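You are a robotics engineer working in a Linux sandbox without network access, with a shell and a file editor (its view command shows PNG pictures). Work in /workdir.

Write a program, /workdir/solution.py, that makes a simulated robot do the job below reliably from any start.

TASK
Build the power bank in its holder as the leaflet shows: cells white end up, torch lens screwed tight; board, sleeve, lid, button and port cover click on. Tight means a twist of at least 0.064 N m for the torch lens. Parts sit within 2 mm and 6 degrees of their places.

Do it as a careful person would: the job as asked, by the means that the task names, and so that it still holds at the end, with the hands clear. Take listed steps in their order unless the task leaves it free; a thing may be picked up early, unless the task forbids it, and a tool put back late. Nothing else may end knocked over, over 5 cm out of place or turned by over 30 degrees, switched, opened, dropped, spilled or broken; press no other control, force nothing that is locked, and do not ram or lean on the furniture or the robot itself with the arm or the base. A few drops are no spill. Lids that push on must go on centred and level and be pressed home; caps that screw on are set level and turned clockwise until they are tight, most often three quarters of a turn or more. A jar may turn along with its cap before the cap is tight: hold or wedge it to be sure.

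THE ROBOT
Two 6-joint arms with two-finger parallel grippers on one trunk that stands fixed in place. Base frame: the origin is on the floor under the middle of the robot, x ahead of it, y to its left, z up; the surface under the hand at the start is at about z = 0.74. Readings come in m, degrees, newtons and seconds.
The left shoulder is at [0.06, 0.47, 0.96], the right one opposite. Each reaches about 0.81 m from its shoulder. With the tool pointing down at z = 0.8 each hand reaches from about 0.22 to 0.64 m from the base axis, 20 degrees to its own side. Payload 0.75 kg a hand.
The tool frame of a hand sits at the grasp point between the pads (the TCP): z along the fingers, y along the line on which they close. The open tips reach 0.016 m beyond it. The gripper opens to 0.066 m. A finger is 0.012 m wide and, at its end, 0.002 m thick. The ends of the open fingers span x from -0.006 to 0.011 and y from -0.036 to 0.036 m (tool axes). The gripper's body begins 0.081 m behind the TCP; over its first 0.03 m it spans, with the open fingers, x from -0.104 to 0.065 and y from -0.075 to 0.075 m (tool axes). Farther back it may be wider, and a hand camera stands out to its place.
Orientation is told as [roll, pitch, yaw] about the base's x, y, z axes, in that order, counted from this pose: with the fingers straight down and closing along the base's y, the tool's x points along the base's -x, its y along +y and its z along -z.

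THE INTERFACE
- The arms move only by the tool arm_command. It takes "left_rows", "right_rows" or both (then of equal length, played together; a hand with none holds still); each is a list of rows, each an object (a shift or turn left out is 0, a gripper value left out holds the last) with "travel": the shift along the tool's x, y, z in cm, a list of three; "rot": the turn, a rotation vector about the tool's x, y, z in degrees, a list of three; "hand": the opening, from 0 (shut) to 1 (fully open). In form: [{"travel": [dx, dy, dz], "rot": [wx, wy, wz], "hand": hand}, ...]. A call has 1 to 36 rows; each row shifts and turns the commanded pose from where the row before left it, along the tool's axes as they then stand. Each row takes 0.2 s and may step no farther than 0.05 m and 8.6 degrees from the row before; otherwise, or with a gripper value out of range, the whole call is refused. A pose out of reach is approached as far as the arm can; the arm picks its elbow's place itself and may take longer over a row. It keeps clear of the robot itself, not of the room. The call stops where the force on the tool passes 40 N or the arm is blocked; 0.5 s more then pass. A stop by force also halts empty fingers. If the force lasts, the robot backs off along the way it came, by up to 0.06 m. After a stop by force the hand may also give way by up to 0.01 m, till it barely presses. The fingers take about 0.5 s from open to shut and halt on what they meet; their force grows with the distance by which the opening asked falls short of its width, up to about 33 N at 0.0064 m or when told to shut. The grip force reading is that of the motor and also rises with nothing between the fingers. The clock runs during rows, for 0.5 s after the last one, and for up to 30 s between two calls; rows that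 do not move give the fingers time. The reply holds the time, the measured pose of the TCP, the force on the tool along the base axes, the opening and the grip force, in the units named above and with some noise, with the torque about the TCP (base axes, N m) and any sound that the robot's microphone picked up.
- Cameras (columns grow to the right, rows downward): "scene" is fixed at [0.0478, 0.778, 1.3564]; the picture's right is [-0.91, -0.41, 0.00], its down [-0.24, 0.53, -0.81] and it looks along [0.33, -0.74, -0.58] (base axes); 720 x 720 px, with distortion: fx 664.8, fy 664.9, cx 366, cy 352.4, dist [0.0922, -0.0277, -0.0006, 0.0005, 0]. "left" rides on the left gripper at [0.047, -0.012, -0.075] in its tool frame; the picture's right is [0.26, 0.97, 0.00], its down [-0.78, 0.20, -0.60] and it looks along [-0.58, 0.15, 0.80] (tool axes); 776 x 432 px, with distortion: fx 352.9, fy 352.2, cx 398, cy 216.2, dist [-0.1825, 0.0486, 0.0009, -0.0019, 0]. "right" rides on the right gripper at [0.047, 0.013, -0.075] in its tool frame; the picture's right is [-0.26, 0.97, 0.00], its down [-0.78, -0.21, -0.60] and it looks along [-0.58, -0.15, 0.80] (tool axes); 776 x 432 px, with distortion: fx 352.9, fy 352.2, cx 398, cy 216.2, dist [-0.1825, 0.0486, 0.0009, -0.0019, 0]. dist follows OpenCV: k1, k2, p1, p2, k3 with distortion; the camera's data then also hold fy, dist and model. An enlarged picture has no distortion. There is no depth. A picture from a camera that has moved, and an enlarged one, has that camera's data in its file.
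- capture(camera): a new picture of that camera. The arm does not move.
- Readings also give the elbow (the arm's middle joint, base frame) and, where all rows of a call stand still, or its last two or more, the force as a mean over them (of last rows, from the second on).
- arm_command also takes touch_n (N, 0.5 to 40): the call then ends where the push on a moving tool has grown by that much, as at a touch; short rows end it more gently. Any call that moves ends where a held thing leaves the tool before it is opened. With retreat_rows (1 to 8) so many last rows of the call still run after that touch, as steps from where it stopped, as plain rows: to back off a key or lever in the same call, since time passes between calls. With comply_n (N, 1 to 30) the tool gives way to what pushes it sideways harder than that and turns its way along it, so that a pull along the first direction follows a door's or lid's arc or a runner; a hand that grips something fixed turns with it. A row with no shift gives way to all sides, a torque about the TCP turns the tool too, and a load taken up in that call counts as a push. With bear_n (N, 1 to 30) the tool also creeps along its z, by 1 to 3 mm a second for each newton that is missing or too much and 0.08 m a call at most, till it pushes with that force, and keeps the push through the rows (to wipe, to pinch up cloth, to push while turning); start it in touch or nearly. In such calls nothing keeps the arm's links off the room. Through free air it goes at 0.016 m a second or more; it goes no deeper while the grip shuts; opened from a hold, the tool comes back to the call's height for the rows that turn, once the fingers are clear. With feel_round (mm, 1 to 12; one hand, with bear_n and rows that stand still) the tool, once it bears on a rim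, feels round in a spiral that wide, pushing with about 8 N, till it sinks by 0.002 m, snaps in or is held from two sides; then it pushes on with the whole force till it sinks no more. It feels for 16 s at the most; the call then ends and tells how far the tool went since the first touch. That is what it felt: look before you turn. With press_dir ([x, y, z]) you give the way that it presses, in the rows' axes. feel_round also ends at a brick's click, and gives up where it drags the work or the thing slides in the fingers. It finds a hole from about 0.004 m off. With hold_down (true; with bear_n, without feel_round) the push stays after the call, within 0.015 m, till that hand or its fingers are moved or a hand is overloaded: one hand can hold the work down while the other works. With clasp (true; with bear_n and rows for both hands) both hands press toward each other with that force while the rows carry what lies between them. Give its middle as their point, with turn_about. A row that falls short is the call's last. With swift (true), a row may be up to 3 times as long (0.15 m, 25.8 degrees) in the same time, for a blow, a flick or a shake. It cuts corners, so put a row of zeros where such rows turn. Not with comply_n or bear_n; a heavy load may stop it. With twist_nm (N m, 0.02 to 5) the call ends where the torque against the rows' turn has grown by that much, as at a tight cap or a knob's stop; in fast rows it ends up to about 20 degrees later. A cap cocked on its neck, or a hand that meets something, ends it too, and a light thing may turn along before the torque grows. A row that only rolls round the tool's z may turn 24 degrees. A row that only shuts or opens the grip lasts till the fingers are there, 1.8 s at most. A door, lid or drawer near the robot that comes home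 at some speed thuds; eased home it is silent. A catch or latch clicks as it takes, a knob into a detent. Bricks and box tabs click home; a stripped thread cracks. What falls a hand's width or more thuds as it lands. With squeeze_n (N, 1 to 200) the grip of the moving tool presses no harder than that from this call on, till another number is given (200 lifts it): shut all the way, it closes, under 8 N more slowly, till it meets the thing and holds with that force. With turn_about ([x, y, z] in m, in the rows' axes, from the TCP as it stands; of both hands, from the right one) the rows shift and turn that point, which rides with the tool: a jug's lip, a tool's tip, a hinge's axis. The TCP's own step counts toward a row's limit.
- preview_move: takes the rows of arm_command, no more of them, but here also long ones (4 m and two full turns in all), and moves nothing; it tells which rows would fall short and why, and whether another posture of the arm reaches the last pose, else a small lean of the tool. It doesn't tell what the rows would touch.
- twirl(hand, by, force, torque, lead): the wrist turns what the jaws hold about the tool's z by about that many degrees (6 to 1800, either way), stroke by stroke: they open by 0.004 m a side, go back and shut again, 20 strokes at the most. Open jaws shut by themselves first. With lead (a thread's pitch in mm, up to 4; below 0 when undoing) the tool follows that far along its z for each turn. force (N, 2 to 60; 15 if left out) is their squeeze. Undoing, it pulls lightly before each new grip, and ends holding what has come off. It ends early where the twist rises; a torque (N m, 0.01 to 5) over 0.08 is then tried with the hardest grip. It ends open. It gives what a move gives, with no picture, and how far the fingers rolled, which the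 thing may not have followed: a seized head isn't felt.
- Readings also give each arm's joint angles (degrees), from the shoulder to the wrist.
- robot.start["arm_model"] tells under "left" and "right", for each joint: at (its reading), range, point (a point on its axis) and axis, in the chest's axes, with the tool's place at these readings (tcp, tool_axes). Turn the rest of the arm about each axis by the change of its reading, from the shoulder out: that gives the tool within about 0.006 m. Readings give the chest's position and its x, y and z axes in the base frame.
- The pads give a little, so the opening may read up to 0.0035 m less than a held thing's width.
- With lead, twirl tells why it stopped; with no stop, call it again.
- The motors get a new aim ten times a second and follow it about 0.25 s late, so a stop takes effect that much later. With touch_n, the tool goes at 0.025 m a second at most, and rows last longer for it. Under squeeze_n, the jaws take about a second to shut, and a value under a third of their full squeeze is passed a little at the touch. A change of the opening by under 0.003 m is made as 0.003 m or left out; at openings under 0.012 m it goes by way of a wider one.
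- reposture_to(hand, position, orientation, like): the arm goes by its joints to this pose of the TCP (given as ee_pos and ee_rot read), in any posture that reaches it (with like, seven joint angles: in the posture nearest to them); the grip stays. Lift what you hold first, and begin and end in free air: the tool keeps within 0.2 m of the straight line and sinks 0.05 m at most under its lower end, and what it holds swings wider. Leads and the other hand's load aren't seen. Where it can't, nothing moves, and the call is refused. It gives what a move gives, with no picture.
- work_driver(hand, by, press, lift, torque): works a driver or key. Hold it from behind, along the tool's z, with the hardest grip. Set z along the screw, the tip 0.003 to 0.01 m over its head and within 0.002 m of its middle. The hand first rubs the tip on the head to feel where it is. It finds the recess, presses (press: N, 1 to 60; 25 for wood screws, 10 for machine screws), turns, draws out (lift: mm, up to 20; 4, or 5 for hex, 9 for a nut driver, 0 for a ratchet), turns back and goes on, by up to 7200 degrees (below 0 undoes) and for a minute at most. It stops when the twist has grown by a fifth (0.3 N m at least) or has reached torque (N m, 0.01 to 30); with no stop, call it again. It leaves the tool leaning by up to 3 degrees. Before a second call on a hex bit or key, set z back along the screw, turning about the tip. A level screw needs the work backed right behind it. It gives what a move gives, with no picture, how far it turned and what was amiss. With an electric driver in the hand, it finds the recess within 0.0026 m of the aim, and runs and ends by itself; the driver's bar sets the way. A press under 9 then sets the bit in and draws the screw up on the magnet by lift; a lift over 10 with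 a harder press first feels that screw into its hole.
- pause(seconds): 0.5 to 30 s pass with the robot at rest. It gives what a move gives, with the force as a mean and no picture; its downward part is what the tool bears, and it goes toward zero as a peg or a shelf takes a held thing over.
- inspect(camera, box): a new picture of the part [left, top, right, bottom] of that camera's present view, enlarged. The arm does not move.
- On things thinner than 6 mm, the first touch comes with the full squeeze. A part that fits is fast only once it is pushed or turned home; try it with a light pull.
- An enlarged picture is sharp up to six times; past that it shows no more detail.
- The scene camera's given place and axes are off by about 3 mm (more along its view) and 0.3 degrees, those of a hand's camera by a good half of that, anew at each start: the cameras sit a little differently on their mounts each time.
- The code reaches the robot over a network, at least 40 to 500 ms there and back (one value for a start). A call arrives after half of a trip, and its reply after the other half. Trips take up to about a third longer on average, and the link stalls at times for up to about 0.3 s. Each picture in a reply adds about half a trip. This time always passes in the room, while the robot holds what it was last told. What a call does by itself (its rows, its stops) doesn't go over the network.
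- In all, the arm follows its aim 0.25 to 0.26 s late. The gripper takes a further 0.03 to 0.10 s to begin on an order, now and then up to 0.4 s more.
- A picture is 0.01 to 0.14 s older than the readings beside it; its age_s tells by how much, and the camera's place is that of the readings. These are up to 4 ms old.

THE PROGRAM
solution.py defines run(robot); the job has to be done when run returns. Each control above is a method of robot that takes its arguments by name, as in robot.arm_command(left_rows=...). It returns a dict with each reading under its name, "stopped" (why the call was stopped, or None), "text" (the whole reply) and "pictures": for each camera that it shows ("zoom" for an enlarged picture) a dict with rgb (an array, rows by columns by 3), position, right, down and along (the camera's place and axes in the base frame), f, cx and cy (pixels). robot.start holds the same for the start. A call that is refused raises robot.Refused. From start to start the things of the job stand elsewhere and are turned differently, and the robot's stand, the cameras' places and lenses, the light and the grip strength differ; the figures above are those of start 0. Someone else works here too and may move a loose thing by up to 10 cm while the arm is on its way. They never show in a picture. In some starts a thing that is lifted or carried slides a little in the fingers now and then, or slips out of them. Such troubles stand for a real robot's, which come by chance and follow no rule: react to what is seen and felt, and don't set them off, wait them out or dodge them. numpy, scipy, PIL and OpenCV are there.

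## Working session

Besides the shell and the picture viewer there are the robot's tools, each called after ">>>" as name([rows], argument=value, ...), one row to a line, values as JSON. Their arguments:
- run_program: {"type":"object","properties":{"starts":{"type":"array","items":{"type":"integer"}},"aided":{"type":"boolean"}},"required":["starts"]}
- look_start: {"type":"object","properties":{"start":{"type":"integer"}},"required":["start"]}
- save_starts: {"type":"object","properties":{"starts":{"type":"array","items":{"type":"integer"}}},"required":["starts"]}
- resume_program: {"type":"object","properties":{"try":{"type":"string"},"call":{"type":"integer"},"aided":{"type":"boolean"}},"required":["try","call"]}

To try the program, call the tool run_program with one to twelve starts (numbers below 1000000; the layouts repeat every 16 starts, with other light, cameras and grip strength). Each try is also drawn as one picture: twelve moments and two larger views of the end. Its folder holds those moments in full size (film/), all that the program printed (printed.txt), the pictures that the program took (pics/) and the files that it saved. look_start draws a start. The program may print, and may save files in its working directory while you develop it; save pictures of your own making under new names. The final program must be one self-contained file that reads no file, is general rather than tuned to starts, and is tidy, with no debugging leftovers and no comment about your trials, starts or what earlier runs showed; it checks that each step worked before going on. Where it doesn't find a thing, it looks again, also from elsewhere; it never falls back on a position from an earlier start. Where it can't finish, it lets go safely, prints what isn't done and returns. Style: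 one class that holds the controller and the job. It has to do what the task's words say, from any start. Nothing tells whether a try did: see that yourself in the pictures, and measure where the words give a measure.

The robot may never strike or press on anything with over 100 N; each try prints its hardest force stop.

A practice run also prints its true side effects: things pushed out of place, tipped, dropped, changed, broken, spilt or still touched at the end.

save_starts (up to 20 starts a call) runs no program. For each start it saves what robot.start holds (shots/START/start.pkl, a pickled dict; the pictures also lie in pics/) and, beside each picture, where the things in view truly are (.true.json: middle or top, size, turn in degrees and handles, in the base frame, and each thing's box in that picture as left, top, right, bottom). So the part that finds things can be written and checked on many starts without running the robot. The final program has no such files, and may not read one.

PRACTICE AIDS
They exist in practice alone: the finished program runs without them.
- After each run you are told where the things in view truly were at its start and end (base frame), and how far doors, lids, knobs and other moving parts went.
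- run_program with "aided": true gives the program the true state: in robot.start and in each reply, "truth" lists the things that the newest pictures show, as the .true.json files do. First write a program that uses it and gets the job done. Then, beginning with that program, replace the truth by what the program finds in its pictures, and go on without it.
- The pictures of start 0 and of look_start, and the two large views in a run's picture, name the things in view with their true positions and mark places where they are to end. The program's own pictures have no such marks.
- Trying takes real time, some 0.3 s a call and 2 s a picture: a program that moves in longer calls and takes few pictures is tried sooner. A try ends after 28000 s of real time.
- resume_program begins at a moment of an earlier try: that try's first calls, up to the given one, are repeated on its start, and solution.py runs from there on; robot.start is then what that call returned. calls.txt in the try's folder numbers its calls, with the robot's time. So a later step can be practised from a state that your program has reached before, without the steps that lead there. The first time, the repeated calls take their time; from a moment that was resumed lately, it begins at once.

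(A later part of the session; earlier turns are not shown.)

```bash
cd /workdir && cat src/d_parts.py
```

```text
# ---------------------------------------------------------------- the parts

LEANS = tuple(range(-48, 49, 8))


def grip_site(width, tip, low, top, slides=(0,), at=(0, 0), turn=0.0, cost=0.0, room=9, precise=True, leeway=2, leans=LEANS,
              flipped=False):
    """Where a part can be held, in mm and degrees.

    tip is the fingertips' height, low the lowest that a leaning tip may come, top that of the faces held, slides are shifts
    along them, room is how much wider the fingers open, leeway is how far off they may be in height, a site that isn't
    precise serves only to fetch the part, and one that is flipped is told for the part lying upside down.
    """
    return Record(width=width * MM, tip=tip * MM, low=low * MM, top=top * MM, slides=np.array(slides) * MM, at=np.array(at) * MM,
                  turn=turn * DEG, cost=cost, room=room * MM, precise=precise, leeway=leeway, leans=np.array(leans) * DEG,
                  flipped=flipped)


def underside_site(length, width, height):
    slides = (0,) if length == width else np.linspace(-1, 1, 5) * (length / 2 - 6)
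    return grip_site(width, max(height - 10, 0), max(height - 14, -1), height, slides, precise=False, leans=range(-46, 47, 23), flipped=True)


ROUND = 24
LONG = (0, -15, 15, -30, 30, -42, 42)
END_ON = range(16, 41, 8)
SIDEWAYS = (-120, -105, -90, -75, 75, 90, 105, 120)
KINDS = {
    "holder": Record(size=(160, 91, 17.5), turns=2, sites=[]),
    "tray": Record(size=(114, 51, 17.5), turns=2, sites=[]),
    "rack": Record(size=(184, 76, 17), turns=2, sites=[]),
    "blue": Record(size=(106, 43, 2), turns=2, sites=[grip_site(43, -0.8, -4, 1.3, LONG + (-47, 47), leeway=0.8)]),
    "deep": Record(size=(107, 44, 24), turns=2, sites=[grip_site(44, 14, 10, 24, LONG + (-47, 47))]),
    "cell": Record(size=(18, 18, 65), turns=ROUND, sites=[
        grip_site(18, 55, 46, 65, leans=[lean for lean in range(-64, 65, 8) if lean not in END_ON]),
        grip_site(18, 55, 46, 65, cost=8, leans=END_ON), grip_site(18, 55, 46, 65, cost=1, precise=False, leans=END_ON),
        grip_site(18, 36, 0, 65, cost=-8, precise=False, leans=SIDEWAYS)]),
    "shallow": Record(size=(107, 44, 11), turns=2, sites=[grip_site(44, 4, 1.5, 11, LONG)]),
    "red": Record(size=(100, 38, 10), turns=2, sites=[
        grip_site(11.5, 4.5, 3, 10, (0, -5, 5), leeway=1), grip_site(23.5, 4.5, 3, 10, turn=90, cost=0.5, leeway=1)]),
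    "board": Record(size=(96, 38, 14), turns=1, sites=[
        grip_site(38, 2.5, 1.2, 5.7, LONG[:3], leeway=1), grip_site(38, 2.5, 1.2, 5.7, LONG[3:], precise=False, leeway=1),
        grip_site(20, 8, 6.8, 14, at=(35, 0), turn=90, cost=5, room=7, precise=False, leeway=1),
        *[grip_site(14, 7, 6.3, 10, at=(-38, 0), turn=turn, cost=7, precise=False, leeway=1) for turn in (30, 60, 90, 120, 150)]]),
    "sleeve": Record(size=(114, 51, 82), turns=2, sites=[
        grip_site(51.3, 70, 61, 82, LONG[:5]), grip_site(51.3, 70, 61, 82, LONG[5:], precise=False),
        *[grip_site(1.6, 70, 61, 82, (0, -10, 10), (56.2, 0), 90, 6, 14, False, flipped=flipped) for flipped in (False, True)]]),
    "lid": Record(size=(114, 51, 22), turns=1, sites=[grip_site(51.3, 9, 6, 16, LONG)]),
    "lens": Record(size=(27, 27, 12), turns=ROUND, sites=[
        grip_site(27, 5, 3.5, 12, leeway=1.2), grip_site(27, 6, 0, 12, cost=-8, precise=False, leans=SIDEWAYS)]),
    "button": Record(size=(13, 13, 9), turns=ROUND, sites=[
        grip_site(12.8, 5, 4.2, 9, room=7, leeway=0.8), grip_site(12.8, 4.5, -1, 9, cost=-8, precise=False, leans=SIDEWAYS)]),
    "cover": Record(size=(28, 20, 8), turns=2, sites=[grip_site(20.2, 5.2, 4.5, 8.3, leeway=0.8), grip_site(28, 5.2, 4.5, 8.3, turn=90, cost=0.3, leeway=0.8)]),
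}
WOBBLE = {"blue": 2, "board": 1.2, "cell": 1}
SMALL_PARTS = ("lens", "cover", "button")
SWAYING = ("blue", "cell", "shallow")
RIDERS = {"shallow": ("red", "board"), "red": ("board",), "sleeve": ("lid", *SMALL_PARTS), "lid": SMALL_PARTS}
THIN_WALL = 0.005
TIPPED = 69 * DEG
SIDE_RESTS = {"sleeve": [rot_x(np.pi / 2), rot_y(np.pi / 2)], "lens": [rot_y(np.pi / 2)], "button": [rot_y(np.pi / 2)],
              "cover": [rot_x(TIPPED), rot_y(TIPPED)]}
FINGER_FACE = np.array([(x * (TIP_HALF_WIDTH + 0.29 * back), 0, -back) for x in np.linspace(-1, 1, 21) for back in np.arange(0, 0.0085, 0.0005)])


@cache
def grips_of(kind):
    """The ways to hold a part: the tool's pose in the part's axes, the point between the pads that bears it, its width and a cost."""
    grips = []
    for site in KINDS[kind].sites + [underside_site(*KINDS[kind].size)] * (kind != "cell"):
        frame = inverse(resting(kind, rot_x(np.pi * site.flipped)))
        for side in (0, np.pi) if KINDS[kind].turns == 1 or site.at.any() else (0,):
            for lean in site.leans:
                R = rot_z(site.turn + side) @ DOWN @ rot_y(lean)
                height = max(site.tip, site.low + TIP_HALF_WIDTH * abs(np.sin(lean)))
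                face = FINGER_FACE @ R.T + height * UP
                touching = face[face[:, 2] < site.top].mean(0)
                for slide in site.slides:
                    middle = np.r_[site.at + slide * rot_z(site.turn)[:2, 0], touching[2]]
                    tool = pose(R, middle - touching + height * UP - R @ TIP_MIDDLE)
                    grips.append(Record(pose=frame @ tool, pad=apply(inverse(tool), middle), width=site.width, opening=site.width + site.room,
                                        lean=lean, precise=site.precise, leeway=site.leeway,
                                        cost=site.cost + (abs(lean - 5 * DEG) / (24 * DEG)) ** 2 + (slide / 0.025) ** 2))
    body = placed_solids(Record(shape=SHAPES[kind], pose=np.eye(4)))
    return [grip for grip in grips if grip.width > THIN_WALL or clearance(apply(grip.pose, finger_points(grip.opening)), body) > 0.0033]


def way_out(grip, tool):
    """The way in which the open fingers leave a part: up, or along themselves where one of them is inside it."""
    return UP if grip.width > THIN_WALL else -tool[:3, 2]


@cache
def holds_of(kind, roll=0.0):
    """The tool's poses for each grip, by the part's symmetries; roll tilts the line on which the fingers close."""
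    holds = []
    for grip in grips_of(kind):
        middle, R = apply(grip.pose, grip.pad), rotation(roll * np.cross(UP, grip.pose[:3, 1]))
        rolled = pose(R, middle - R @ middle - grip.width * abs(roll) / 4 * UP) @ grip.pose
        holds.append([turn @ rolled for turn in symmetries(kind)])
    return np.array(holds)


def symmetries(kind):
    return [flat_pose(0, 0, 0, 2 * np.pi * k / KINDS[kind].turns) for k in range(KINDS[kind].turns)]


def likest(kind, where, hold, like):
    """The pose of a hold on a part, in the symmetric way that is most like a given pose."""
    best = min((where @ turn @ hold for turn in symmetries(kind)), key=lambda T: np.linalg.norm(difference(T, like)[3:]))
    if KINDS[kind].turns == ROUND:
        best = where @ flat_pose(0, 0, 0, difference(like, best)[3:] @ where[:3, 2]) @ inverse(where) @ best
    return best


def middle_of(kind, where):
    return apply(where, (0, 0, KINDS[kind].size[2] * MM / 2))


def resting(kind, R):
    """The pose of a part that is turned by R and stands centred on the origin."""
    length, width, height = KINDS[kind].size
    box = grid_points((-length / 2, length / 2), (-width / 2, width / 2), (0, height)) @ R.T
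    return pose(R, -np.r_[box.mean(0)[:2], box[:, 2].min()])


def rests_of(kind):
    """The ways in which a part may lie on the table, upright first."""
    return [resting(kind, R) for R in [np.eye(3), rot_x(np.pi)] + SIDE_RESTS.get(kind, [])]


def halfway(part):
    """The poses on the way to upright: a thick part that has fallen over on its end, a flat one tipped over its balance."""
    length, _, height = np.array(KINDS[part.kind].size) * MM
    if height > 0.4 * length:
        return [resting(part.kind, rot_y(np.pi / 2))] if tilt_of(part.pose) > 30 * DEG else []
    tipped = pose(rot_y(TIPPED), (length / 2, 0, 0.012)) @ pose(None, (-length / 2, 0, 0))
    return [tipped, tipped @ flat_pose(0, 0, 0, np.pi)][:3 - KINDS[part.kind].turns] if tilt_of(part.pose) > 120 * DEG else []


def fallen(thing):
    return tilt_of(thing.pose) > 10 * DEG


def hull_points(kind):
    length, width, height = KINDS[kind].size
    if KINDS[kind].turns == ROUND:
        ring = circles(width, count=8)[0]
    else:
        ring = oblong(length, width, -0.8, step=13)[0]
    return np.vstack([raised(ring, z) for z in np.linspace(0, height, 2 + int(height // 25))]) * MM


TRUNK = (np.array([(1.0, 0, 0), UP]), np.array([0.176, 0.86]))


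def fixtures_round(holder):
    """The leaflet that leans behind the holder and the wall behind that, as solids."""
    facing = flat_pose(*holder[:3, 3], wrap(yaw_of(holder) + np.pi / 2, np.pi))
    leaflet = Record(kind="solid", normals=np.array([rot_y(30 * DEG) @ (-1, 0, 0), (0, 1, 0), (0, -1, 0), UP]),
                     offsets=np.array([-0.114 * np.cos(30 * DEG), 0.218, 0.218, 0.27]))
    wall = Record(kind="solid", normals=np.array([[-1.0, 0, 0]]), offsets=np.array([-0.31]))
    return placed_solids(Record(shape=[leaflet, wall], pose=facing))


def recipe(slack, rim=None, seat=None, leave=0.0, force=0, spot=None, cants=(0,), over=None, jostle=0.25):
    """How a part is set in its place, by heights above that place in mm.

    slack is how well it has to be lined up (mm level, mm up, degrees of tilt and of turn), rim is where it has to find
    an opening, seat holds the heights at which it stands beside and in a close fit, and leave is where it is let go.
    force snaps it home, if need be pressing on spot, cants are the tilts toward the robot at which it still goes in,
    over holds a part that it has to pass first, with the height of that, and jostle is how far a touch moves what is built.
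    """
    entry = max(rim or 0, *(seat or (0,)), leave) * MM
    return Record(slack=slack, rim=rim and rim * MM, seat=seat and np.array(seat) * MM, leave=leave * MM, entry=entry,
                  top=over[1] * MM if over else entry, over=over and over[0], force=force, spot=spot and np.array(spot) * MM,
                  cants=cants, cant=0.0, jostle=jostle, tips=False)


RECIPES = {
    "table": recipe((3, 2, 1.5, 4), seat=(0, 0), jostle=0),
    "tip": recipe((4, 3, 2, 5), jostle=0),
    "blue": recipe((0.4, 1.5, 0.8, 0.3), leave=13, cants=(0, 4, 8)),
    "deep": recipe((0.35, 1, 0.6, 0.25), rim=7, cants=(0, 4, 7)),
    "cell": recipe((0.5, 1.2, 1, 10), rim=23.5, leave=12),
    "shallow": recipe((0.45, 1, 0.6, 0.3), rim=7.5, leave=-2),
    "red": recipe((0.5, 1, 0.8, 0.5), seat=(1, 1)),
    "board": recipe((0.5, 1, 0.8, 0.6), seat=(4.1, 0.8), force=32, spot=(4, 0, 11)),
    "sleeve": recipe((0.6, 1.2, 0.6, 0.5), rim=22, seat=(5.7, 1.5), force=32, over=("shallow", 65.5), jostle=1),
    "lid": recipe((0.6, 1, 0.6, 0.5), seat=(4.2, 1.2), force=32, spot=(5, 0, 16)),
    "lens": recipe((0.6, 1, 1, 10), seat=(6.8, 3.8)),
    "cover": recipe((0.5, 1, 1, 1.2), seat=(5.2, 1.5), leave=2.5, force=26, spot=(0, 0, 8.3)),
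    "button": recipe((0.5, 1, 1, 10), seat=(4, 1.2), leave=2, force=26, spot=(0, 0, 9)),
}

# The leaflet's steps: each part, what it is set on, and where on that (mm).
STEPS = ([("blue", "tray", (0, 0, 9)), ("deep", "tray", (0, 0, 10.2))]
         + [("cell", "deep", (x, y, 0.5)) for x, y in sorted(HOLES, key=lambda p: (-p[1], -p[0]))]
         + [("shallow", "deep", (0, 0, 57.2)), ("red", "shallow", (0, 0, 9)), ("board", "red", (0, 0, 5.7)),
            ("sleeve", "holder", (0, 0, 12)), ("lid", "sleeve", (0, 0, 76)),
            ("lens", "lid", (-38, 0, 16)), ("cover", "lid", (35, 0, 10.8)), ("button", "lid", (-12, 0, 12))])
LATE_PARTS = [kind for kind, _, _ in STEPS[12:]]
```

```bash
cd /workdir && sed -n 1,340p src/f_main.py
```

```text
# ---------------------------------------------------------------- the builder

SPARE = 0.005
STIFFNESS = np.array([200, 285, 285, 69, 165, 10])
SHOULDER = np.eye(6)[1]
MOST_TRIM = np.r_[[0.006] * 3, [0.7 * DEG] * 3]
LEVEL = np.array([1, 1, 0, 0, 0, 1])
SUNK = 0.0014

# An arm's errors are its joints' offsets and twists of its base, its hand and its camera's mount.
JOINTS, BASE, DRIFT, MOUNT = (slice(6 * k, 6 * k + 6) for k in range(4))
ARM_SPREADS = (np.eye(6) * (2 * DEG) ** 2, spread_of(3, 0.4), spread_of(0.35, 0.06), spread_of((2, 2, 3), 0.25))
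PICTURE_SPREAD = spread_of(0.1, 0.1)
SHIFT = spread_of((1.5, 1.5, 0.3), (0.7, 0.7, 1))
NUDGES = (spread_of((2.5, 2.5, 0.5), (1, 1, 2)), spread_of((7, 7, 4), (4, 4, 7)))
SLIPS = ((1.2, 0.3, 1.5, 1), (3, 0.5, 4, 2), (8, 0.5, 14, 2))
DROPS = (spread_of(3, 3), spread_of((12, 12, 8), (6, 6, 14)))
LET_GO = spread_of((1.5, 1.5, 2), 1.5)
MOST_THINGS = 28
RELAY_COST = 6.5
BRINK = 0.11
ROLL, ROLL_COST = 7 * DEG, 9
LEAST_MERIT, LEAST_SUPPORT, UPRIGHT_FAVOUR = 0.3, 120, 1.2
SURVEY = ((0.3, (0.25, 0.34, 0.43, 0.52, 0.61, 0.70)), (0.06, (0.66, 0.55, 0.45, 0.35, 0.25)))
CLEAR_SIGHT = 22 * DEG
WHITE_END = 0.15
TWIST = 0.09
SCREW_SQUEEZE = 8
MOST_TURN = 1500 * DEG
MOST_TIME = 3300
TIGHT_GAP = 0.25

# How far a part may be off its place (mm level, mm up, degrees of tilt and of turn) to be home, on its seat, or near.
HOME, CELL_HOME, ON_SEAT, NEAR = (3, 2.6, 2.6, 3), (5, 6, 6, 180), (3, 7, 8, 7), (14, 14, 20, 20)
ON_NECK, SCREWED_DOWN = (4.5, 7, 8, 180), (4.5, 1.8, 8, 180)


def reach_cost(spare):
    return np.where(spare < SPARE, np.inf, (np.maximum(0.04 - spare, 0) / 0.025) ** 2 + (np.maximum(0.012 - spare, 0) / 0.004) ** 2)


def upright_enough(heights):
    """Whether a tool points down and closes about level, by the upward parts of its x, y and z axes."""
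    return (heights[..., 2] < -0.4) & (np.abs(heights[..., 1]) < 0.45)


def looseness(shoulder, q):
    """How far each joint droops under the arm's weight, and how far its friction holds it back."""
    T = forward(shoulder, q)[0]
    reach = np.linalg.norm((wrist_of(T) + 0.07 * T[:3, 2] - shoulder)[:2])
    return np.array([0, 2.2 * reach, 0.45, 0, 0, 0]) * DEG, np.array([0.07, 1.65 * reach, 0.25, 0.1, 0.12, 0.1]) * DEG


def slack_scale(slack):
    return np.r_[np.array(slack)[[0, 0, 1]] * MM, np.array(slack)[[2, 2, 3]] * DEG]


class Builder:
    """Keeps a map of the bench and of the arms' own errors, and builds the power bank by it."""

    def __init__(self, robot):
        self.robot, self.reply = robot, robot.start
        self.things = []
        self.watched = []
        self.snapped = False
        self.failures = []
        self.empty_grasps = 0
        self.least_gap = 1.0
        self.rehearsed = set()
        self.fixtures = [TRUNK]
        self.bare = np.zeros(PLAN.shape[:2], bool)
        self.spread = np.zeros((48 + 6 * MOST_THINGS,) * 2)
        chest = pose(np.array(self.reply["chest axes"]).T, self.reply["chest position"])
        self.arms = []
        for k, name in enumerate(HANDS):
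            read = read_pose(self.reply, name)
            self.arms.append(Record(
                name=name, shoulder=apply(chest, self.reply["arm_model"][name]["point"][1]), aim=read, looked_from=read,
                mount=inverse(read) @ camera_pose(self.reply["pictures"][name]), looks=0, error=np.zeros(24),
                slot=np.arange(24 * k, 24 * k + 24), trim=np.zeros(6), misses=0, wood=None, held=None, grip=None, width=0.0,
                shaken=False))
            for part, spread in zip((JOINTS, BASE, DRIFT, MOUNT), ARM_SPREADS):
                self.forget(self.arms[k].slot[part], spread)
        for arm in self.arms:
            self.anchor(arm)

    def call(self, control, **arguments):
        self.reply = getattr(self.robot, control)(**arguments)
        self.listen(self.reply)
        return self.reply

    def listen(self, reply):
        """Notes whether the part at hand was last heard snapping in or popping out."""
        for sound in re.findall(r"\b(snap|pop)\b", reply.get("text", "")):
            self.snapped = sound == "snap"

    # ------------------------------------------------------------ the map

    def forget(self, slot, spread):
        self.spread[slot, :] = self.spread[:, slot] = 0
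        self.spread[np.ix_(slot, slot)] = spread

    def loosen(self, thing, spread):
        """Allows for a thing having moved, and with it what is built on it."""
        moved = [thing] + [other for other in self.things if other.built and other.kind in RIDERS.get(thing.kind, ())]
        L = np.vstack([lever(thing.pose[:3, 3], other.pose[:3, 3]) for other in moved])
        slots = np.concatenate([other.slot for other in moved])
        self.spread[np.ix_(slots, slots)] += L @ spread @ L.T

    def tie(self, thing, base, spread):
        """Makes the map as sure of a thing as of the base that it stands on, but for the given spread."""
        L = lever(base.pose[:3, 3], thing.pose[:3, 3])
        self.spread[thing.slot, :] = L @ self.spread[base.slot, :]
        self.spread[:, thing.slot] = self.spread[:, base.slot] @ L.T
        self.loosen(thing, spread)

    def play(self, arm, slide, across, pivot, wobbles):
        """The spread of a held part that slides along the pads and across them (mm), pivots (degrees) and wobbles between them."""
        wobble = wobbles * WOBBLE.get(arm.held.kind, 0.5)
        L = lever(arm.grip.pad, arm.held.in_hand[:3, 3])
        return L @ spread_of((slide, across, slide), (wobble, pivot, wobble)) @ L.T

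    def add_thing(self, kind, where, spread):
        first = min(set(range(48, len(self.spread), 6)) - {thing.slot[0] for thing in self.things})
        thing = Record(kind=kind, shape=SHAPES[kind], pose=where, slot=np.arange(first, first + 6), in_hand=None,
                       built=False, touched=False, seen=None, step=None)
        self.things.append(thing)
        self.forget(thing.slot, spread)
        return thing

    def remove(self, thing):
        self.things = [other for other in self.things if other is not thing]

    def all_of(self, kind):
        return [thing for thing in self.things if thing.kind == kind]

    def reading(self, arm):
        return read_pose(self.reply, arm.name)

    def base_error(self, arm):
        return nudged(pose(None, arm.shoulder), arm.error[BASE]) @ pose(None, -arm.shoulder)

    def tool(self, arm, read=None):
        """Where the tool truly is at a reading, by default the latest."""
        q = joints_for(arm.shoulder, self.reading(arm) if read is None else read) + arm.error[JOINTS]
        return nudged(self.base_error(arm) @ forward(arm.shoulder, q)[0], arm.error[DRIFT])

    def joints_at(self, arm, T):
        """The joint readings at which the tool truly is at T."""
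        return joints_for(arm.shoulder, inverse(self.base_error(arm)) @ nudged(T, -arm.error[DRIFT])) - arm.error[JOINTS]

    def spare(self, arm, T):
        """The reach that is left with the tool truly at T."""
        read = forward(arm.shoulder, self.joints_at(arm, T))[0]
        return min(spare_reach(arm.shoulder, wrist_of(read)), spare_reach(arm.shoulder, wrist_of(T)) + 0.005)

    def in_reach(self, arm, T):
        """T, drawn in toward the shoulder as far as need be."""
        T = drawn_in(arm.shoulder, T)
        return drawn_in(arm.shoulder, T, SPARE + spare_reach(arm.shoulder, wrist_of(T)) - self.spare(arm, T))

    def solids(self, leave_out=(), near=None, within=0.0):
        return [solid for thing in self.things if not any(thing is other for other in leave_out)
                and (near is None or np.linalg.norm((thing.pose[:3, 3] - near)[:2]) < within + KINDS[thing.kind].size[0] * MM / 2)
                for solid in placed_solids(thing)]

    def green_solids(self, grow, leave_out=None):
        return [solid for thing in self.things if thing.kind in ("cell", "board") and thing is not leave_out
                for solid in placed_solids(thing, grow)]

    def place_view(self, view):
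        arm = view.arm
        view.tool = self.tool(arm, view.read)
        view.pose = view.tool @ nudged(arm.mount, arm.error[MOUNT])
        if arm.held:
            arm.held.pose = view.tool @ arm.held.in_hand

    def relative_motion(self, view, thing):
        """How a thing moves against a camera with each number of the map."""
        arm, at, A = view.arm, thing.pose[:3, 3], np.zeros((6, len(self.spread)))
        A[:, arm.slot[MOUNT]] = -lever(view.pose[:3, 3], at) @ turned_axes(view.tool)
        if thing is arm.held:
            A[:, thing.slot] = turned_axes(view.tool)
        else:
            A[:, thing.slot] = np.eye(6)
            A[:, arm.slot[JOINTS]] = -jacobian(arm.shoulder, joints_for(arm.shoulder, view.read) + arm.error[JOINTS], at)
            A[:, arm.slot[BASE]] = -lever(arm.shoulder, at)
            A[:, arm.slot[DRIFT]] = -lever(view.tool[:3, 3], at)
        return A

    def learn(self, found):
        """Carries what a picture showed about one thing over to the whole map."""
        gain = self.spread @ found.motion.T @ np.linalg.inv(found.before)
        self.spread -= gain @ (found.before - found.spread) @ gain.T
        self.spread = (self.spread + self.spread.T) / 2
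        change = gain @ found.twist
        for arm in self.arms:
            arm.error += change[arm.slot]
        for thing in self.things:
            if thing.in_hand is None:
                thing.pose = nudged(thing.pose, change[thing.slot])
            else:
                thing.in_hand = nudged(thing.in_hand, change[thing.slot])

    def examine(self, view, thing, search=None, doubt=np.zeros((6, 6))):
        """Fits a thing to a picture near where the map has it, searching as widely as the map is unsure."""
        A = self.relative_motion(view, thing)
        spread = A @ self.spread @ A.T + A[:, thing.slot] @ doubt @ A[:, thing.slot].T + PICTURE_SPREAD
        middle = (view.pose[:3, 3] + thing.pose[:3, 3]) / 2
        body = changed(thing, shape=OVERTURNED.get(thing.kind, thing.shape) if tilt_of(thing.pose) > 45 * DEG else thing.shape,
                       others=self.solids([thing], middle, np.linalg.norm((middle - thing.pose[:3, 3])[:2]) + 0.06),
                       green=self.green_solids(0.5 * MM, thing) if thing.kind == "cell" else [])
        found = max((fit(view, changed(body, pose=guess), thing.pose, spread)
                     for guess in rough_fits(view, body, spread if search is None else search)),
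                    key=lambda f: f.share * f.count ** 0.2 * np.exp(-0.01 * f.surprise))
        found.motion, found.before, found.doubt = A, spread, doubt
        width = np.sqrt(np.trace(spread[:3, :3])) if search is None else 0
        if width > WIDE_SEARCH:
            found.good = found.share > (0.9 if width > 2.5 * WIDE_SEARCH else 0.8) and found.count > max(20, 0.5 * found.whole)
        else:
            least = 0.35 if thing.built and found.surprise < 18 and not doubt.any() else 0.55
            found.good = found.share > least and found.count * found.share >= 10
        found.good &= found.surprise < 60 and all(np.linalg.norm(middle_of(other.kind, other.pose) - middle_of(thing.kind, found.pose)) > 0.011
                                                  for other in self.all_of(thing.kind) if other is not thing)
        return found

    def doubts(self, arm, thing):
        """The spreads by which a thing may have moved since it was last seen."""
        if thing is arm.held:
            return [self.play(arm, *slip) for slip in SLIPS]
        if thing.built:
            return (SHIFT,) if thing.touched and thing.kind in SWAYING else ()
        return () if thing.kind == "holder" else NUDGES

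    def match(self, view, thing, watched=False):
        """Looks for a thing near where the map has it, farther off if it is watched, and learns from it if it is there."""
        hull = hull_points(thing.kind)
        if not in_picture(view, project(view, apply(thing.pose, hull))).any():
            return None
        found = self.examine(view, thing)
        for doubt in self.doubts(view.arm, thing):
            settled = found.good and found.surprise < 18
            if (settled and found.share > 0.85 * watched) or not (found.good or watched):
                break
            again = self.examine(view, thing, doubt=doubt)
            if thing.built:
                again.good &= again.share > 0.8 and again.count > 40
            jump = np.linalg.norm(apply(again.pose, hull) - apply(found.pose, hull), axis=1).max() / MM
            if again.good and again.share > (found.share + 0.01 * jump + (0.05 if settled else -0.1) if found.good else min(0.75, found.share + 0.25)):
                found = again
        if found.good and (thing is not view.arm.held or view.arm.shaken or found.doubt.any()):
            view.arm.shaken &= thing is not view.arm.held
            thing.touched &= found.share < 0.8 or found.count < 80
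            self.loosen(thing, found.doubt)
            self.learn(found)
            self.place_view(view)
        return found

    def turn_to(self, view):
        """Makes a picture the one that the map learns from; the hand's drift differs from place to place."""
        arm = view.arm
        way = difference(view.read, arm.looked_from)
        kept, drift = np.exp(-0.05 - np.linalg.norm(way[:3]) / 0.15 - np.linalg.norm(way[3:])), arm.slot[DRIFT]
        arm.looked_from = view.read
        arm.error[DRIFT] *= kept
        self.spread[drift, :] *= kept
        self.spread[:, drift] *= kept
        self.spread[np.ix_(drift, drift)] += (1 - kept ** 2) * ARM_SPREADS[2]
        self.place_view(view)

    def picture(self, arm):
        reply = self.robot.capture(camera=arm.name)
        picture = reply["pictures"][arm.name]
        self.listen(reply)
        arm.looks += 1
        arm.mount = nudged(arm.mount, difference(inverse(self.reading(arm)) @ camera_pose(picture), arm.mount) / arm.looks)
        view = make_view(picture, finger_screens(self.reply[arm.name + "_width"], nudged(arm.mount, arm.error[MOUNT])))
        view.arm, view.read, view.wood = arm, camera_pose(picture) @ inverse(arm.mount), arm.wood
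        self.turn_to(view)
        return view

    def look(self, arm):
        """Takes a picture and brings the map into line with it."""
        view = self.picture(arm)
        for thing in sorted(self.things, key=lambda t: -KINDS[t.kind].size[0] / np.linalg.norm(t.pose[:3, 3] - view.pose[:3, 3])):
            thing.seen = self.match(view, thing, any(thing is other for other in self.watched))
        if arm.wood is not None:
            self.chart(view)
        return view

    # ------------------------------------------------------------ finding

    def sightings(self, views, kind, sign):
        """The things of a kind that pictures show on the table by a sign and the map hasn't, the clearest first."""
        sightings, on_side = [], abs(sign.rest[2, 2]) < 0.5
        search = spread_of((4, 4, 0.1), (0.1, 0.1, 1 if KINDS[kind].turns == ROUND and not on_side else sign.turn / 2))
        for view in views:
            self.place_view(view)
            for patch in patches(view, sign, {"cell": 12, "rack": 8}.get(kind, 3)):
                for flip in (0, np.pi) if KINDS[kind].turns == 1 or on_side else (0,):
                    guess = flat_pose(*patch.place, sign.foot, patch.yaw + flip) @ sign.rest
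                    if self.taken(kind, guess, sign.propped):
                        continue
                    thing = self.add_thing(kind, guess, sign.spread)
                    found = self.examine(view, thing, search)
                    self.remove(thing)
                    merit = found.share ** 2 * found.count / (found.count + 0.3 * found.whole) * (0.5 + 0.6 * patch.score)
                    if found.share > 0.7 and found.surprise < 20 and found.count > max(25, 0.45 * found.whole) and merit > LEAST_MERIT:
                        sightings.append(Record(view=view, place=inverse(view.pose) @ found.pose, merit=merit))
        return sorted(sightings, key=lambda sighting: -sighting.merit)

    def taken(self, kind, where, propped=False):
        """Whether a thing can't be at a pose for the fixtures or, unless it may be propped on them, for the other things."""
        middle = middle_of(kind, where)
        return clearance(middle[None], self.fixtures) < 0 or not propped and any(
            (np.abs(apply(inverse(thing.pose), middle)[:2]) < np.array(KINDS[thing.kind].size[:2]) * MM / 2 + 0.003).all()
            for thing in self.things if thing.in_hand is None and (thing.kind, kind) != ("rack", "cell") and not fallen(thing))

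    def discover(self, views, kind, near=None):
        """Adds to the map what these pictures show best of a kind, till it has as many as there are; tells whether it found any."""
        missing = self.missing(kind)
        for sighting in self.sightings(views, kind, SIGNS[kind]):
            self.turn_to(sighting.view)
            seen = sighting.view.pose @ sighting.place
            where = flat_pose(*seen[:2, 3], SIGNS[kind].foot, yaw_of(seen))
            if self.missing(kind) and not self.taken(kind, where) and (near is None or np.linalg.norm((where - near)[:2, 3]) < 0.16):
                self.adopt(kind, where, SIGNS[kind].spread, sighting.view, views, spread_of(1, 0.5))
        return self.missing(kind) < missing

    def vote(self, view, thing, found):
        """1 if a picture bears a thing out, -1 if it speaks against it, and 0 if it shows too little of it."""
        if found and thing.kind in ("cell", "lens") and not fallen(thing):
            white = whiteness(view, thing.kind, thing.pose, self.solids([thing]))
            if white is not None:
                return 1 if white > WHITE_END and found.share > 0.5 else -1
        return 0 if not found or found.count <= 0.4 * found.whole else 1 if found.share > 0.6 else -1

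    def snapshot(self):
```

```bash
cd /workdir && sed -n 340,674p src/f_main.py
```

```text
    def snapshot(self):
        return self.spread.copy(), [arm.error.copy() for arm in self.arms], [(thing, thing.pose, thing.in_hand) for thing in self.things]

    def restore(self, snapshot):
        spread, errors, things = snapshot
        self.spread, self.things = spread.copy(), [thing for thing, _, _ in things]
        for arm, error in zip(self.arms, errors):
            arm.error = error.copy()
        for thing, where, in_hand in things:
            thing.pose, thing.in_hand = where, in_hand

    def adopt(self, kind, where, spread, view, views, search=None):
        """Enters a thing in the map if a picture shows it near a pose and the other pictures don't speak against it."""
        self.turn_to(view)
        before = self.snapshot()
        thing = self.add_thing(kind, where, spread)
        found = self.examine(view, thing, search)
        votes = [1 if found.good else -1]
        if found.good:
            self.learn(found)
            for other in sorted(views, key=lambda v: (v.arm is not view.arm, np.linalg.norm(difference(v.read, view.read))))[1:]:
                self.turn_to(other)
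                votes.append(self.vote(other, thing, self.match(other, thing)))
        if sum(votes) < 1 + (search is None):
            self.restore(before)
            return False
        if kind == "holder":
            self.fixtures += fixtures_round(thing.pose)
        return True

    def missing(self, kind):
        return (10 if kind == "cell" else 1) - len(self.all_of(kind))

    def vantage(self, arm, eye, target, above_axis=CLEAR_SIGHT):
        """The tool's pose at which the camera sees a target from a place, clear of the fingers."""
        sight = unit(np.subtract(target, eye))
        right = unit(np.cross((1, 0, 0), sight))
        camera = pose(np.c_[right, np.cross(sight, right), sight] @ rot_x(-above_axis), eye)
        return camera @ inverse(arm.mount)

    def view_from(self, arm, goal):
        if min(goal[2, 3], self.tool(arm)[2, 3]) > TABLE + 0.2:
            self.follow(arm, self.way(arm, self.tool(arm), goal), FULL_OPENING)
        else:
            self.travel(arm, goal, FULL_OPENING)
        return self.look(arm)

    def survey(self, kinds, offset=0.0):
        """Looks over the whole bench with both hands' cameras."""
        views = []
        for arm in self.arms:
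            self.make_room(arm)
            side = np.sign(arm.shoulder[1])
            goals = [self.vantage(arm, (0.22 + 0.3 * (x - 0.24), side * (y + offset), 1.09), (x + offset, side * (y + offset), TABLE))
                     for y, xs in SURVEY for x in xs]
            own = [self.view_from(arm, self.in_reach(arm, goal)) for goal in goals]
            arm.wood = wood_colour(own) if arm.wood is None else arm.wood
            for view in own:
                view.wood = arm.wood
            views += own
        for kind in kinds:
            self.discover(views, kind)
        for view in views:
            self.place_view(view)
            self.chart(view)
        return views

    def chart(self, view):
        """Notes where a picture shows the bare table."""
        self.bare |= from_above(view, "wood", 0) > 0.6

    def look_round(self, place):
        """Pictures of a place from as far apart as the nearer arm can take them."""
        arm = min(self.arms, key=lambda a: np.linalg.norm(a.shoulder - place))
        self.make_room(arm)
        solids = self.solids() + self.fixtures
        stands = []
        for zenith in np.array([45, 30, 15]) * DEG:
            for azimuth in np.arange(12) * 30 * DEG:
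                side = rot_z(azimuth) @ rot_y(zenith) @ UP
                T = self.vantage(arm, place + side * 0.25 / np.cos(zenith) ** 0.5, place, 15 * DEG)
                if self.stance_cost(arm, T, FULL_OPENING, solids, 0) < np.inf and self.gaps(T, FULL_OPENING, solids).min() > 5:
                    stands.append((side, T))
        chosen = stands[:1]
        while len(chosen) < min(5, len(stands)):
            chosen.append(min(stands, key=lambda stand: max(stand[0] @ side for side, _ in chosen)))
        return [self.view_from(arm, T) for _, T in sorted(chosen, key=lambda stand: stand[0][1])]

    def stray_green(self, views, points):
        """How far the pictures agree (-1 to 1) that something green, which the map hasn't, is at each point."""
        solids, green = self.solids(), self.green_solids(1.5 * MM)
        votes, voters = np.zeros(len(points)), np.ones(len(points))
        for view in views:
            self.place_view(view)
            eye, pixels = view.pose[:3, 3], project(view, points)
            rows = np.flatnonzero(in_picture(view, pixels))
            rows = rows[~out_of_sight(view, points[rows], solids) & ~blocked(2 * points[rows] - eye, eye, green)]
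            votes[rows] += 2 * sample(colour_match(view, "green"), pixels[rows]) - 1
            voters[rows] += 1
        return votes / voters

    def discover_fallen(self, views, near):
        """Adds to the map a cell that lies or leans near a place; tells whether there is one."""
        origin = np.r_[near[:2], TABLE]
        score, middle, axis = best_rod(self.stray_green(views, ROOM.reshape(-1, 3) + origin).reshape(ROOM.shape[:3]))
        ends = [pose(pointing(way), origin + middle) @ pose(None, (0, 0, -0.0325)) for way in (axis, -axis)]
        if score < 0.15 or not any(self.adopt("cell", end, spread_of(4, (6, 6, 8)), view, views) for view in views for end in ends):
            return False
        cell = self.things[-1]
        ends, others = (cell.pose, cell.pose @ UPENDED), self.solids([cell])
        for view in views:
            self.place_view(view)
        signs = [[white - WHITE_END for view in views if (white := whiteness(view, "cell", end, others)) is not None] for end in ends]
        cell.pose = ends[np.argmax([max(each, default=0.05 * end[2, 2]) for each, end in zip(signs, ends)])]
        self.forget(cell.slot, spread_of(2.5, 3))
        return True

    def support(self, views, thing):
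        """The edge points of a thing that the pictures bear out less twice those that they don't, and all that are in sight."""
        fits = []
        for view in views:
            self.turn_to(view)
            fits.append(self.examine(view, thing))
        return sum(found.count * (3 * found.share - 2) for found in fits), sum(found.count for found in fits)

    def discover_lying(self, views, kind):
        """Enters a dropped part in the map in whichever way of lying the pictures bear out best; tells whether there is one."""
        trials = []
        for part in self.all_of(kind):
            trials.append((UPRIGHT_FAVOUR * self.support(views, part)[0], self.snapshot()))
            self.remove(part)
        blank = self.snapshot()
        for sign in lying_signs(kind):
            for sighting in self.sightings(views, kind, sign)[:4]:
                self.turn_to(sighting.view)
                if self.adopt(kind, sighting.view.pose @ sighting.place, sign.spread, sighting.view, views, spread_of(1, 0.5)):
                    support, most = self.support(views, self.things[-1])
                    if support > max(0.5 * most, LEAST_SUPPORT):
                        trials.append((support * (UPRIGHT_FAVOUR if sign.rest[2, 2] > 0.5 else 1), self.snapshot()))
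                    self.restore(blank)
        if trials:
            self.restore(max(trials, key=lambda trial: trial[0])[1])
        return bool(trials)

    def search_round(self, kind, near, guesses=()):
        """Looks for a thing at some poses and round a place, whichever way it lies; tells whether it was found."""
        views = self.look_round(middle_of(kind, near))

        def at_guesses(spread):
            return any(self.adopt(kind, guess, spread, view, views) for guess in guesses for view in views)

        found = at_guesses(DROPS[0]) or self.discover(views, kind, near)
        if kind == "cell":
            found = found or self.discover_fallen(views, near[:3, 3])
        elif kind in SMALL_PARTS or not found:
            found = self.discover_lying(views, kind)
        return found or at_guesses(DROPS[1])

    def suspects(self, views, kind):
        """The few poses at which pictures of the whole bench hint at a thing that has been dropped."""
        if kind == "cell":
            places = PLAN[::2, ::2]
            green = [self.stray_green(views, raised(places.reshape(-1, 2), TABLE + z)) for z in (0.009, 0.026)]
            best = uniform_filter(np.max(green, axis=0).reshape(places.shape[:2]), 5).argmax()
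            return [flat_pose(*places.reshape(-1, 2)[best], TABLE)]
        poses = []
        for sighting in sorted([each for sign in lying_signs(kind) for each in self.sightings(views, kind, sign)], key=lambda s: -s.merit):
            where = sighting.view.pose @ sighting.place
            if all(np.linalg.norm((where - other)[:2, 3]) > 0.09 for other in poses):
                poses.append(where)
        return poses[:3]

    def search(self, kind, guesses=()):
        """Finds a thing that the map hasn't: where it is guessed to be first, then all over the bench."""
        missing = self.missing(kind)
        if guesses and self.search_round(kind, guesses[0], guesses):
            return
        for offset in (0.04, -0.04):
            views = self.survey([kind], offset)
            if self.missing(kind) < missing:
                if kind in SMALL_PARTS:
                    self.search_round(kind, self.all_of(kind)[0].pose)
                return
            if any(self.search_round(kind, where) for where in self.suspects(views, kind)):
                return
        raise LookupError(f"the {kind} is nowhere to be seen")

    # ------------------------------------------------------------ moving

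    def send(self, arm, aims, opening=None, **options):
        """Commands the arm through poses as it reads them; tells whether it was stopped."""
        aims, stopped = [drawn_in(arm.shoulder, T) for T in aims], False
        while aims and not stopped:
            rows = []
            while aims and len(rows) < 36:
                way = between(arm.aim, aims[0], 0.045, 8 * DEG)
                aims = aims[len(way) == 1:]
                # The robot takes a row to two decimals, so the aim has to add up the rounded rows.
                step = inverse(arm.aim) @ way[0]
                travel, rot = np.round(100 * step[:3, 3], 2), np.round(rotation_vector(step[:3, :3]) / DEG, 2)
                arm.aim = arm.aim @ pose(rotation(rot * DEG), travel / 100)
                rows.append({"travel": travel.tolist(), "rot": rot.tolist()})
            if opening is not None:
                rows[0]["hand"] = float(np.clip(opening / FULL_OPENING, 0, 1))
            stopped = bool(self.call("arm_command", **{arm.name + "_rows": rows}, **options)["stopped"])
            if stopped or "out of reach" in self.reply["text"]:
                arm.aim = self.reading(arm)
                self.anchor(arm)
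        if arm.held:
            arm.held.pose = self.tool(arm) @ arm.held.in_hand
            if opening is None and self.reply[arm.name + "_width"] < arm.width - 0.0038:
                raise RuntimeError(f"the {self.detach(arm).kind} left the fingers")
        return stopped

    def joints(self, arm):
        return joints_for(arm.shoulder, self.reading(arm))

    def aim_for(self, arm, q, drive=0.0):
        """The command that brings the joints to q, each driven against its friction one way or the other (-1 to 1)."""
        droop, friction = looseness(arm.shoulder, q)
        return nudged(forward(arm.shoulder, q + drive * friction - droop)[0], arm.trim)

    def anchor(self, arm):
        """Sets the arm's command, which stops and limits leave unknown, to where the arm stands."""
        aim = drawn_in(arm.shoulder, self.aim_for(arm, self.joints(arm)))
        with suppress(self.robot.Refused):
            self.call("reposture_to", hand=arm.name, position=aim[:3, 3].tolist(), orientation=read_angles(aim),
                      like=self.reply[arm.name + "_joint angles"])
            arm.aim = aim

    def strain(self, arm, point):
        """How far the joints' commands have to lead for a point of the tool to press down with a newton."""
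        return jacobian(arm.shoulder, self.joints(arm), apply(self.reading(arm), point))[:3].T @ -UP / STIFFNESS

    def follow(self, arm, path, opening=None, lead=0.0, **options):
        """Moves the tool along true poses, leading each joint by what its friction holds it back."""
        q, drive, aims = self.joints(arm), np.zeros(6), []
        for T in path:
            step = self.joints_at(arm, T) - q
            q = q + step
            drive = np.clip(drive + 8 * step / looseness(arm.shoulder, q)[1], -1, 1)
            aims.append(self.aim_for(arm, q + lead, drive))
        return self.send(arm, aims + aims[-1:], opening, **options)

    def slide(self, arm, goal, step=0.012, **options):
        return self.follow(arm, between(self.tool(arm), goal, step, 5 * DEG), **options)

    def miss(self, arm, goal, point):
        """The twist from the tool to its goal, told about a point in the tool's axes."""
        return difference(goal @ pose(None, point), self.tool(arm) @ pose(None, point))

    def tap(self, arm, goal, point, depth=0.0, lift=0.005):
        """Comes down on a pose, or so much past it, by the shoulder alone, which repeats far better than a move of all joints."""
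        q = self.joints_at(arm, goal)
        rate = jacobian(arm.shoulder, q, apply(goal, point))[2, 1]
        high, low = (q + SHOULDER * height / rate for height in (lift, -depth))
        self.send(arm, [self.aim_for(arm, high, -SHOULDER)] * 2
                  + [self.aim_for(arm, low + share * (high - low), SHOULDER) for share in (1, 0.5, 0, 0)])

    def correct(self, arm, miss, point):
        """Makes later commands at this place allow for a part of a miss; the rest is chance."""
        tool = self.tool(arm)
        arm.misses += 1
        arm.trim = np.clip(arm.trim + max(1 / (arm.misses + 0.8), 0.3) * lever(apply(tool, point), tool[:3, 3]) @ miss, -MOST_TRIM, MOST_TRIM)

    def steer(self, arm, goal, slack, point=TIP_MIDDLE, tries=6):
        """Brings the tool to its goal in free air, within the slack (mm level, mm up, degrees of tilt and of turn)."""
        for _ in range(tries):
            self.tap(arm, goal, point)
            miss = self.miss(arm, goal, point)
            self.correct(arm, miss, point)
            if np.abs(miss / slack_scale(slack)).max() < 1:
                return True
        return False

    def outline_points(self, arm, opening):
        points = [finger_points(opening), BODY_POINTS]
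        if arm.held:
            points.append(apply(arm.held.in_hand, hull_points(arm.held.kind)))
        return np.vstack(points)

    def way(self, arm, start, goal, pull=0.0):
        """Poses on the straight line to a goal, turning as the joints do; pull bows the line toward the robot."""
        a, b = (joints_for(arm.shoulder, T) for T in (start, goal))
        count = int(max(np.abs(b - a).sum() / (9 * DEG), np.linalg.norm(difference(start, goal)[:3]) / 0.03)) + 1
        return [self.in_reach(arm, pose(forward(arm.shoulder, a + share * (b - a))[0][:3, :3],
                                        (1 - share) * start[:3, 3] + share * goal[:3, 3] - (pull * np.sin(np.pi * share), 0, 0)))
                for share in np.linspace(0, 1, count + 1)]

    def route(self, arm, goal):
        """A way to the goal that goes up, across above everything, and down."""
        start = self.tool(arm)
        points = self.outline_points(arm, FULL_OPENING)
        solids = self.solids([arm.held]) + self.fixtures
        best = (-np.inf, None)
        for rise in np.arange(0, 0.16, 0.02):
            for pull in (0, 0.05):
                ends = []
                for T in (start, goal):
                    height = max(start[2, 3], goal[2, 3], TABLE + 0.085 - (apply(T, points)[:, 2].min() - T[2, 3])) + rise
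                    ends.append(self.in_reach(arm, shifted(T, (0, 0, height - T[2, 3]))))
                across = self.way(arm, *ends, pull)
                swept = np.vstack([apply(T, points) for T in across])
                margin = min(clearance(swept, solids), swept[:, 2].min() - TABLE - 0.05)
                if margin > best[0] + 0.002:
                    best = (margin, across)
                if best[0] > 0.02:
                    break
            if best[0] > 0.02:
                break
        across = best[1]
        return between(start, across[0], 0.025, 8 * DEG) + across + across[-1:] + between(across[-1], goal, 0.02, 8 * DEG)

    def travel(self, arm, goal, opening=None):
        arm.trim, arm.misses = np.zeros(6), 0
        self.anchor(arm)
        return self.follow(arm, self.route(arm, goal), opening)

    def park(self, arm):
        side = np.sign(arm.shoulder[1])
        rest = pose(rot_z(-side * 30 * DEG) @ DOWN, arm.shoulder + (0.26, -side * 0.06, 0.03))
        if np.linalg.norm(difference(rest, self.tool(arm))[:3]) > 0.03:
            self.travel(arm, rest)

    def make_room(self, arm):
        for other in self.arms:
            if other is not arm:
                self.park(other)

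    def set_fingers(self, arm, opening, **options):
        return self.send(arm, [arm.aim] * 3, opening, **options)

    def rise(self, arm, height, step=0.012, way=UP):
        self.slide(arm, self.in_reach(arm, shifted(self.tool(arm), height * way)), step)
```

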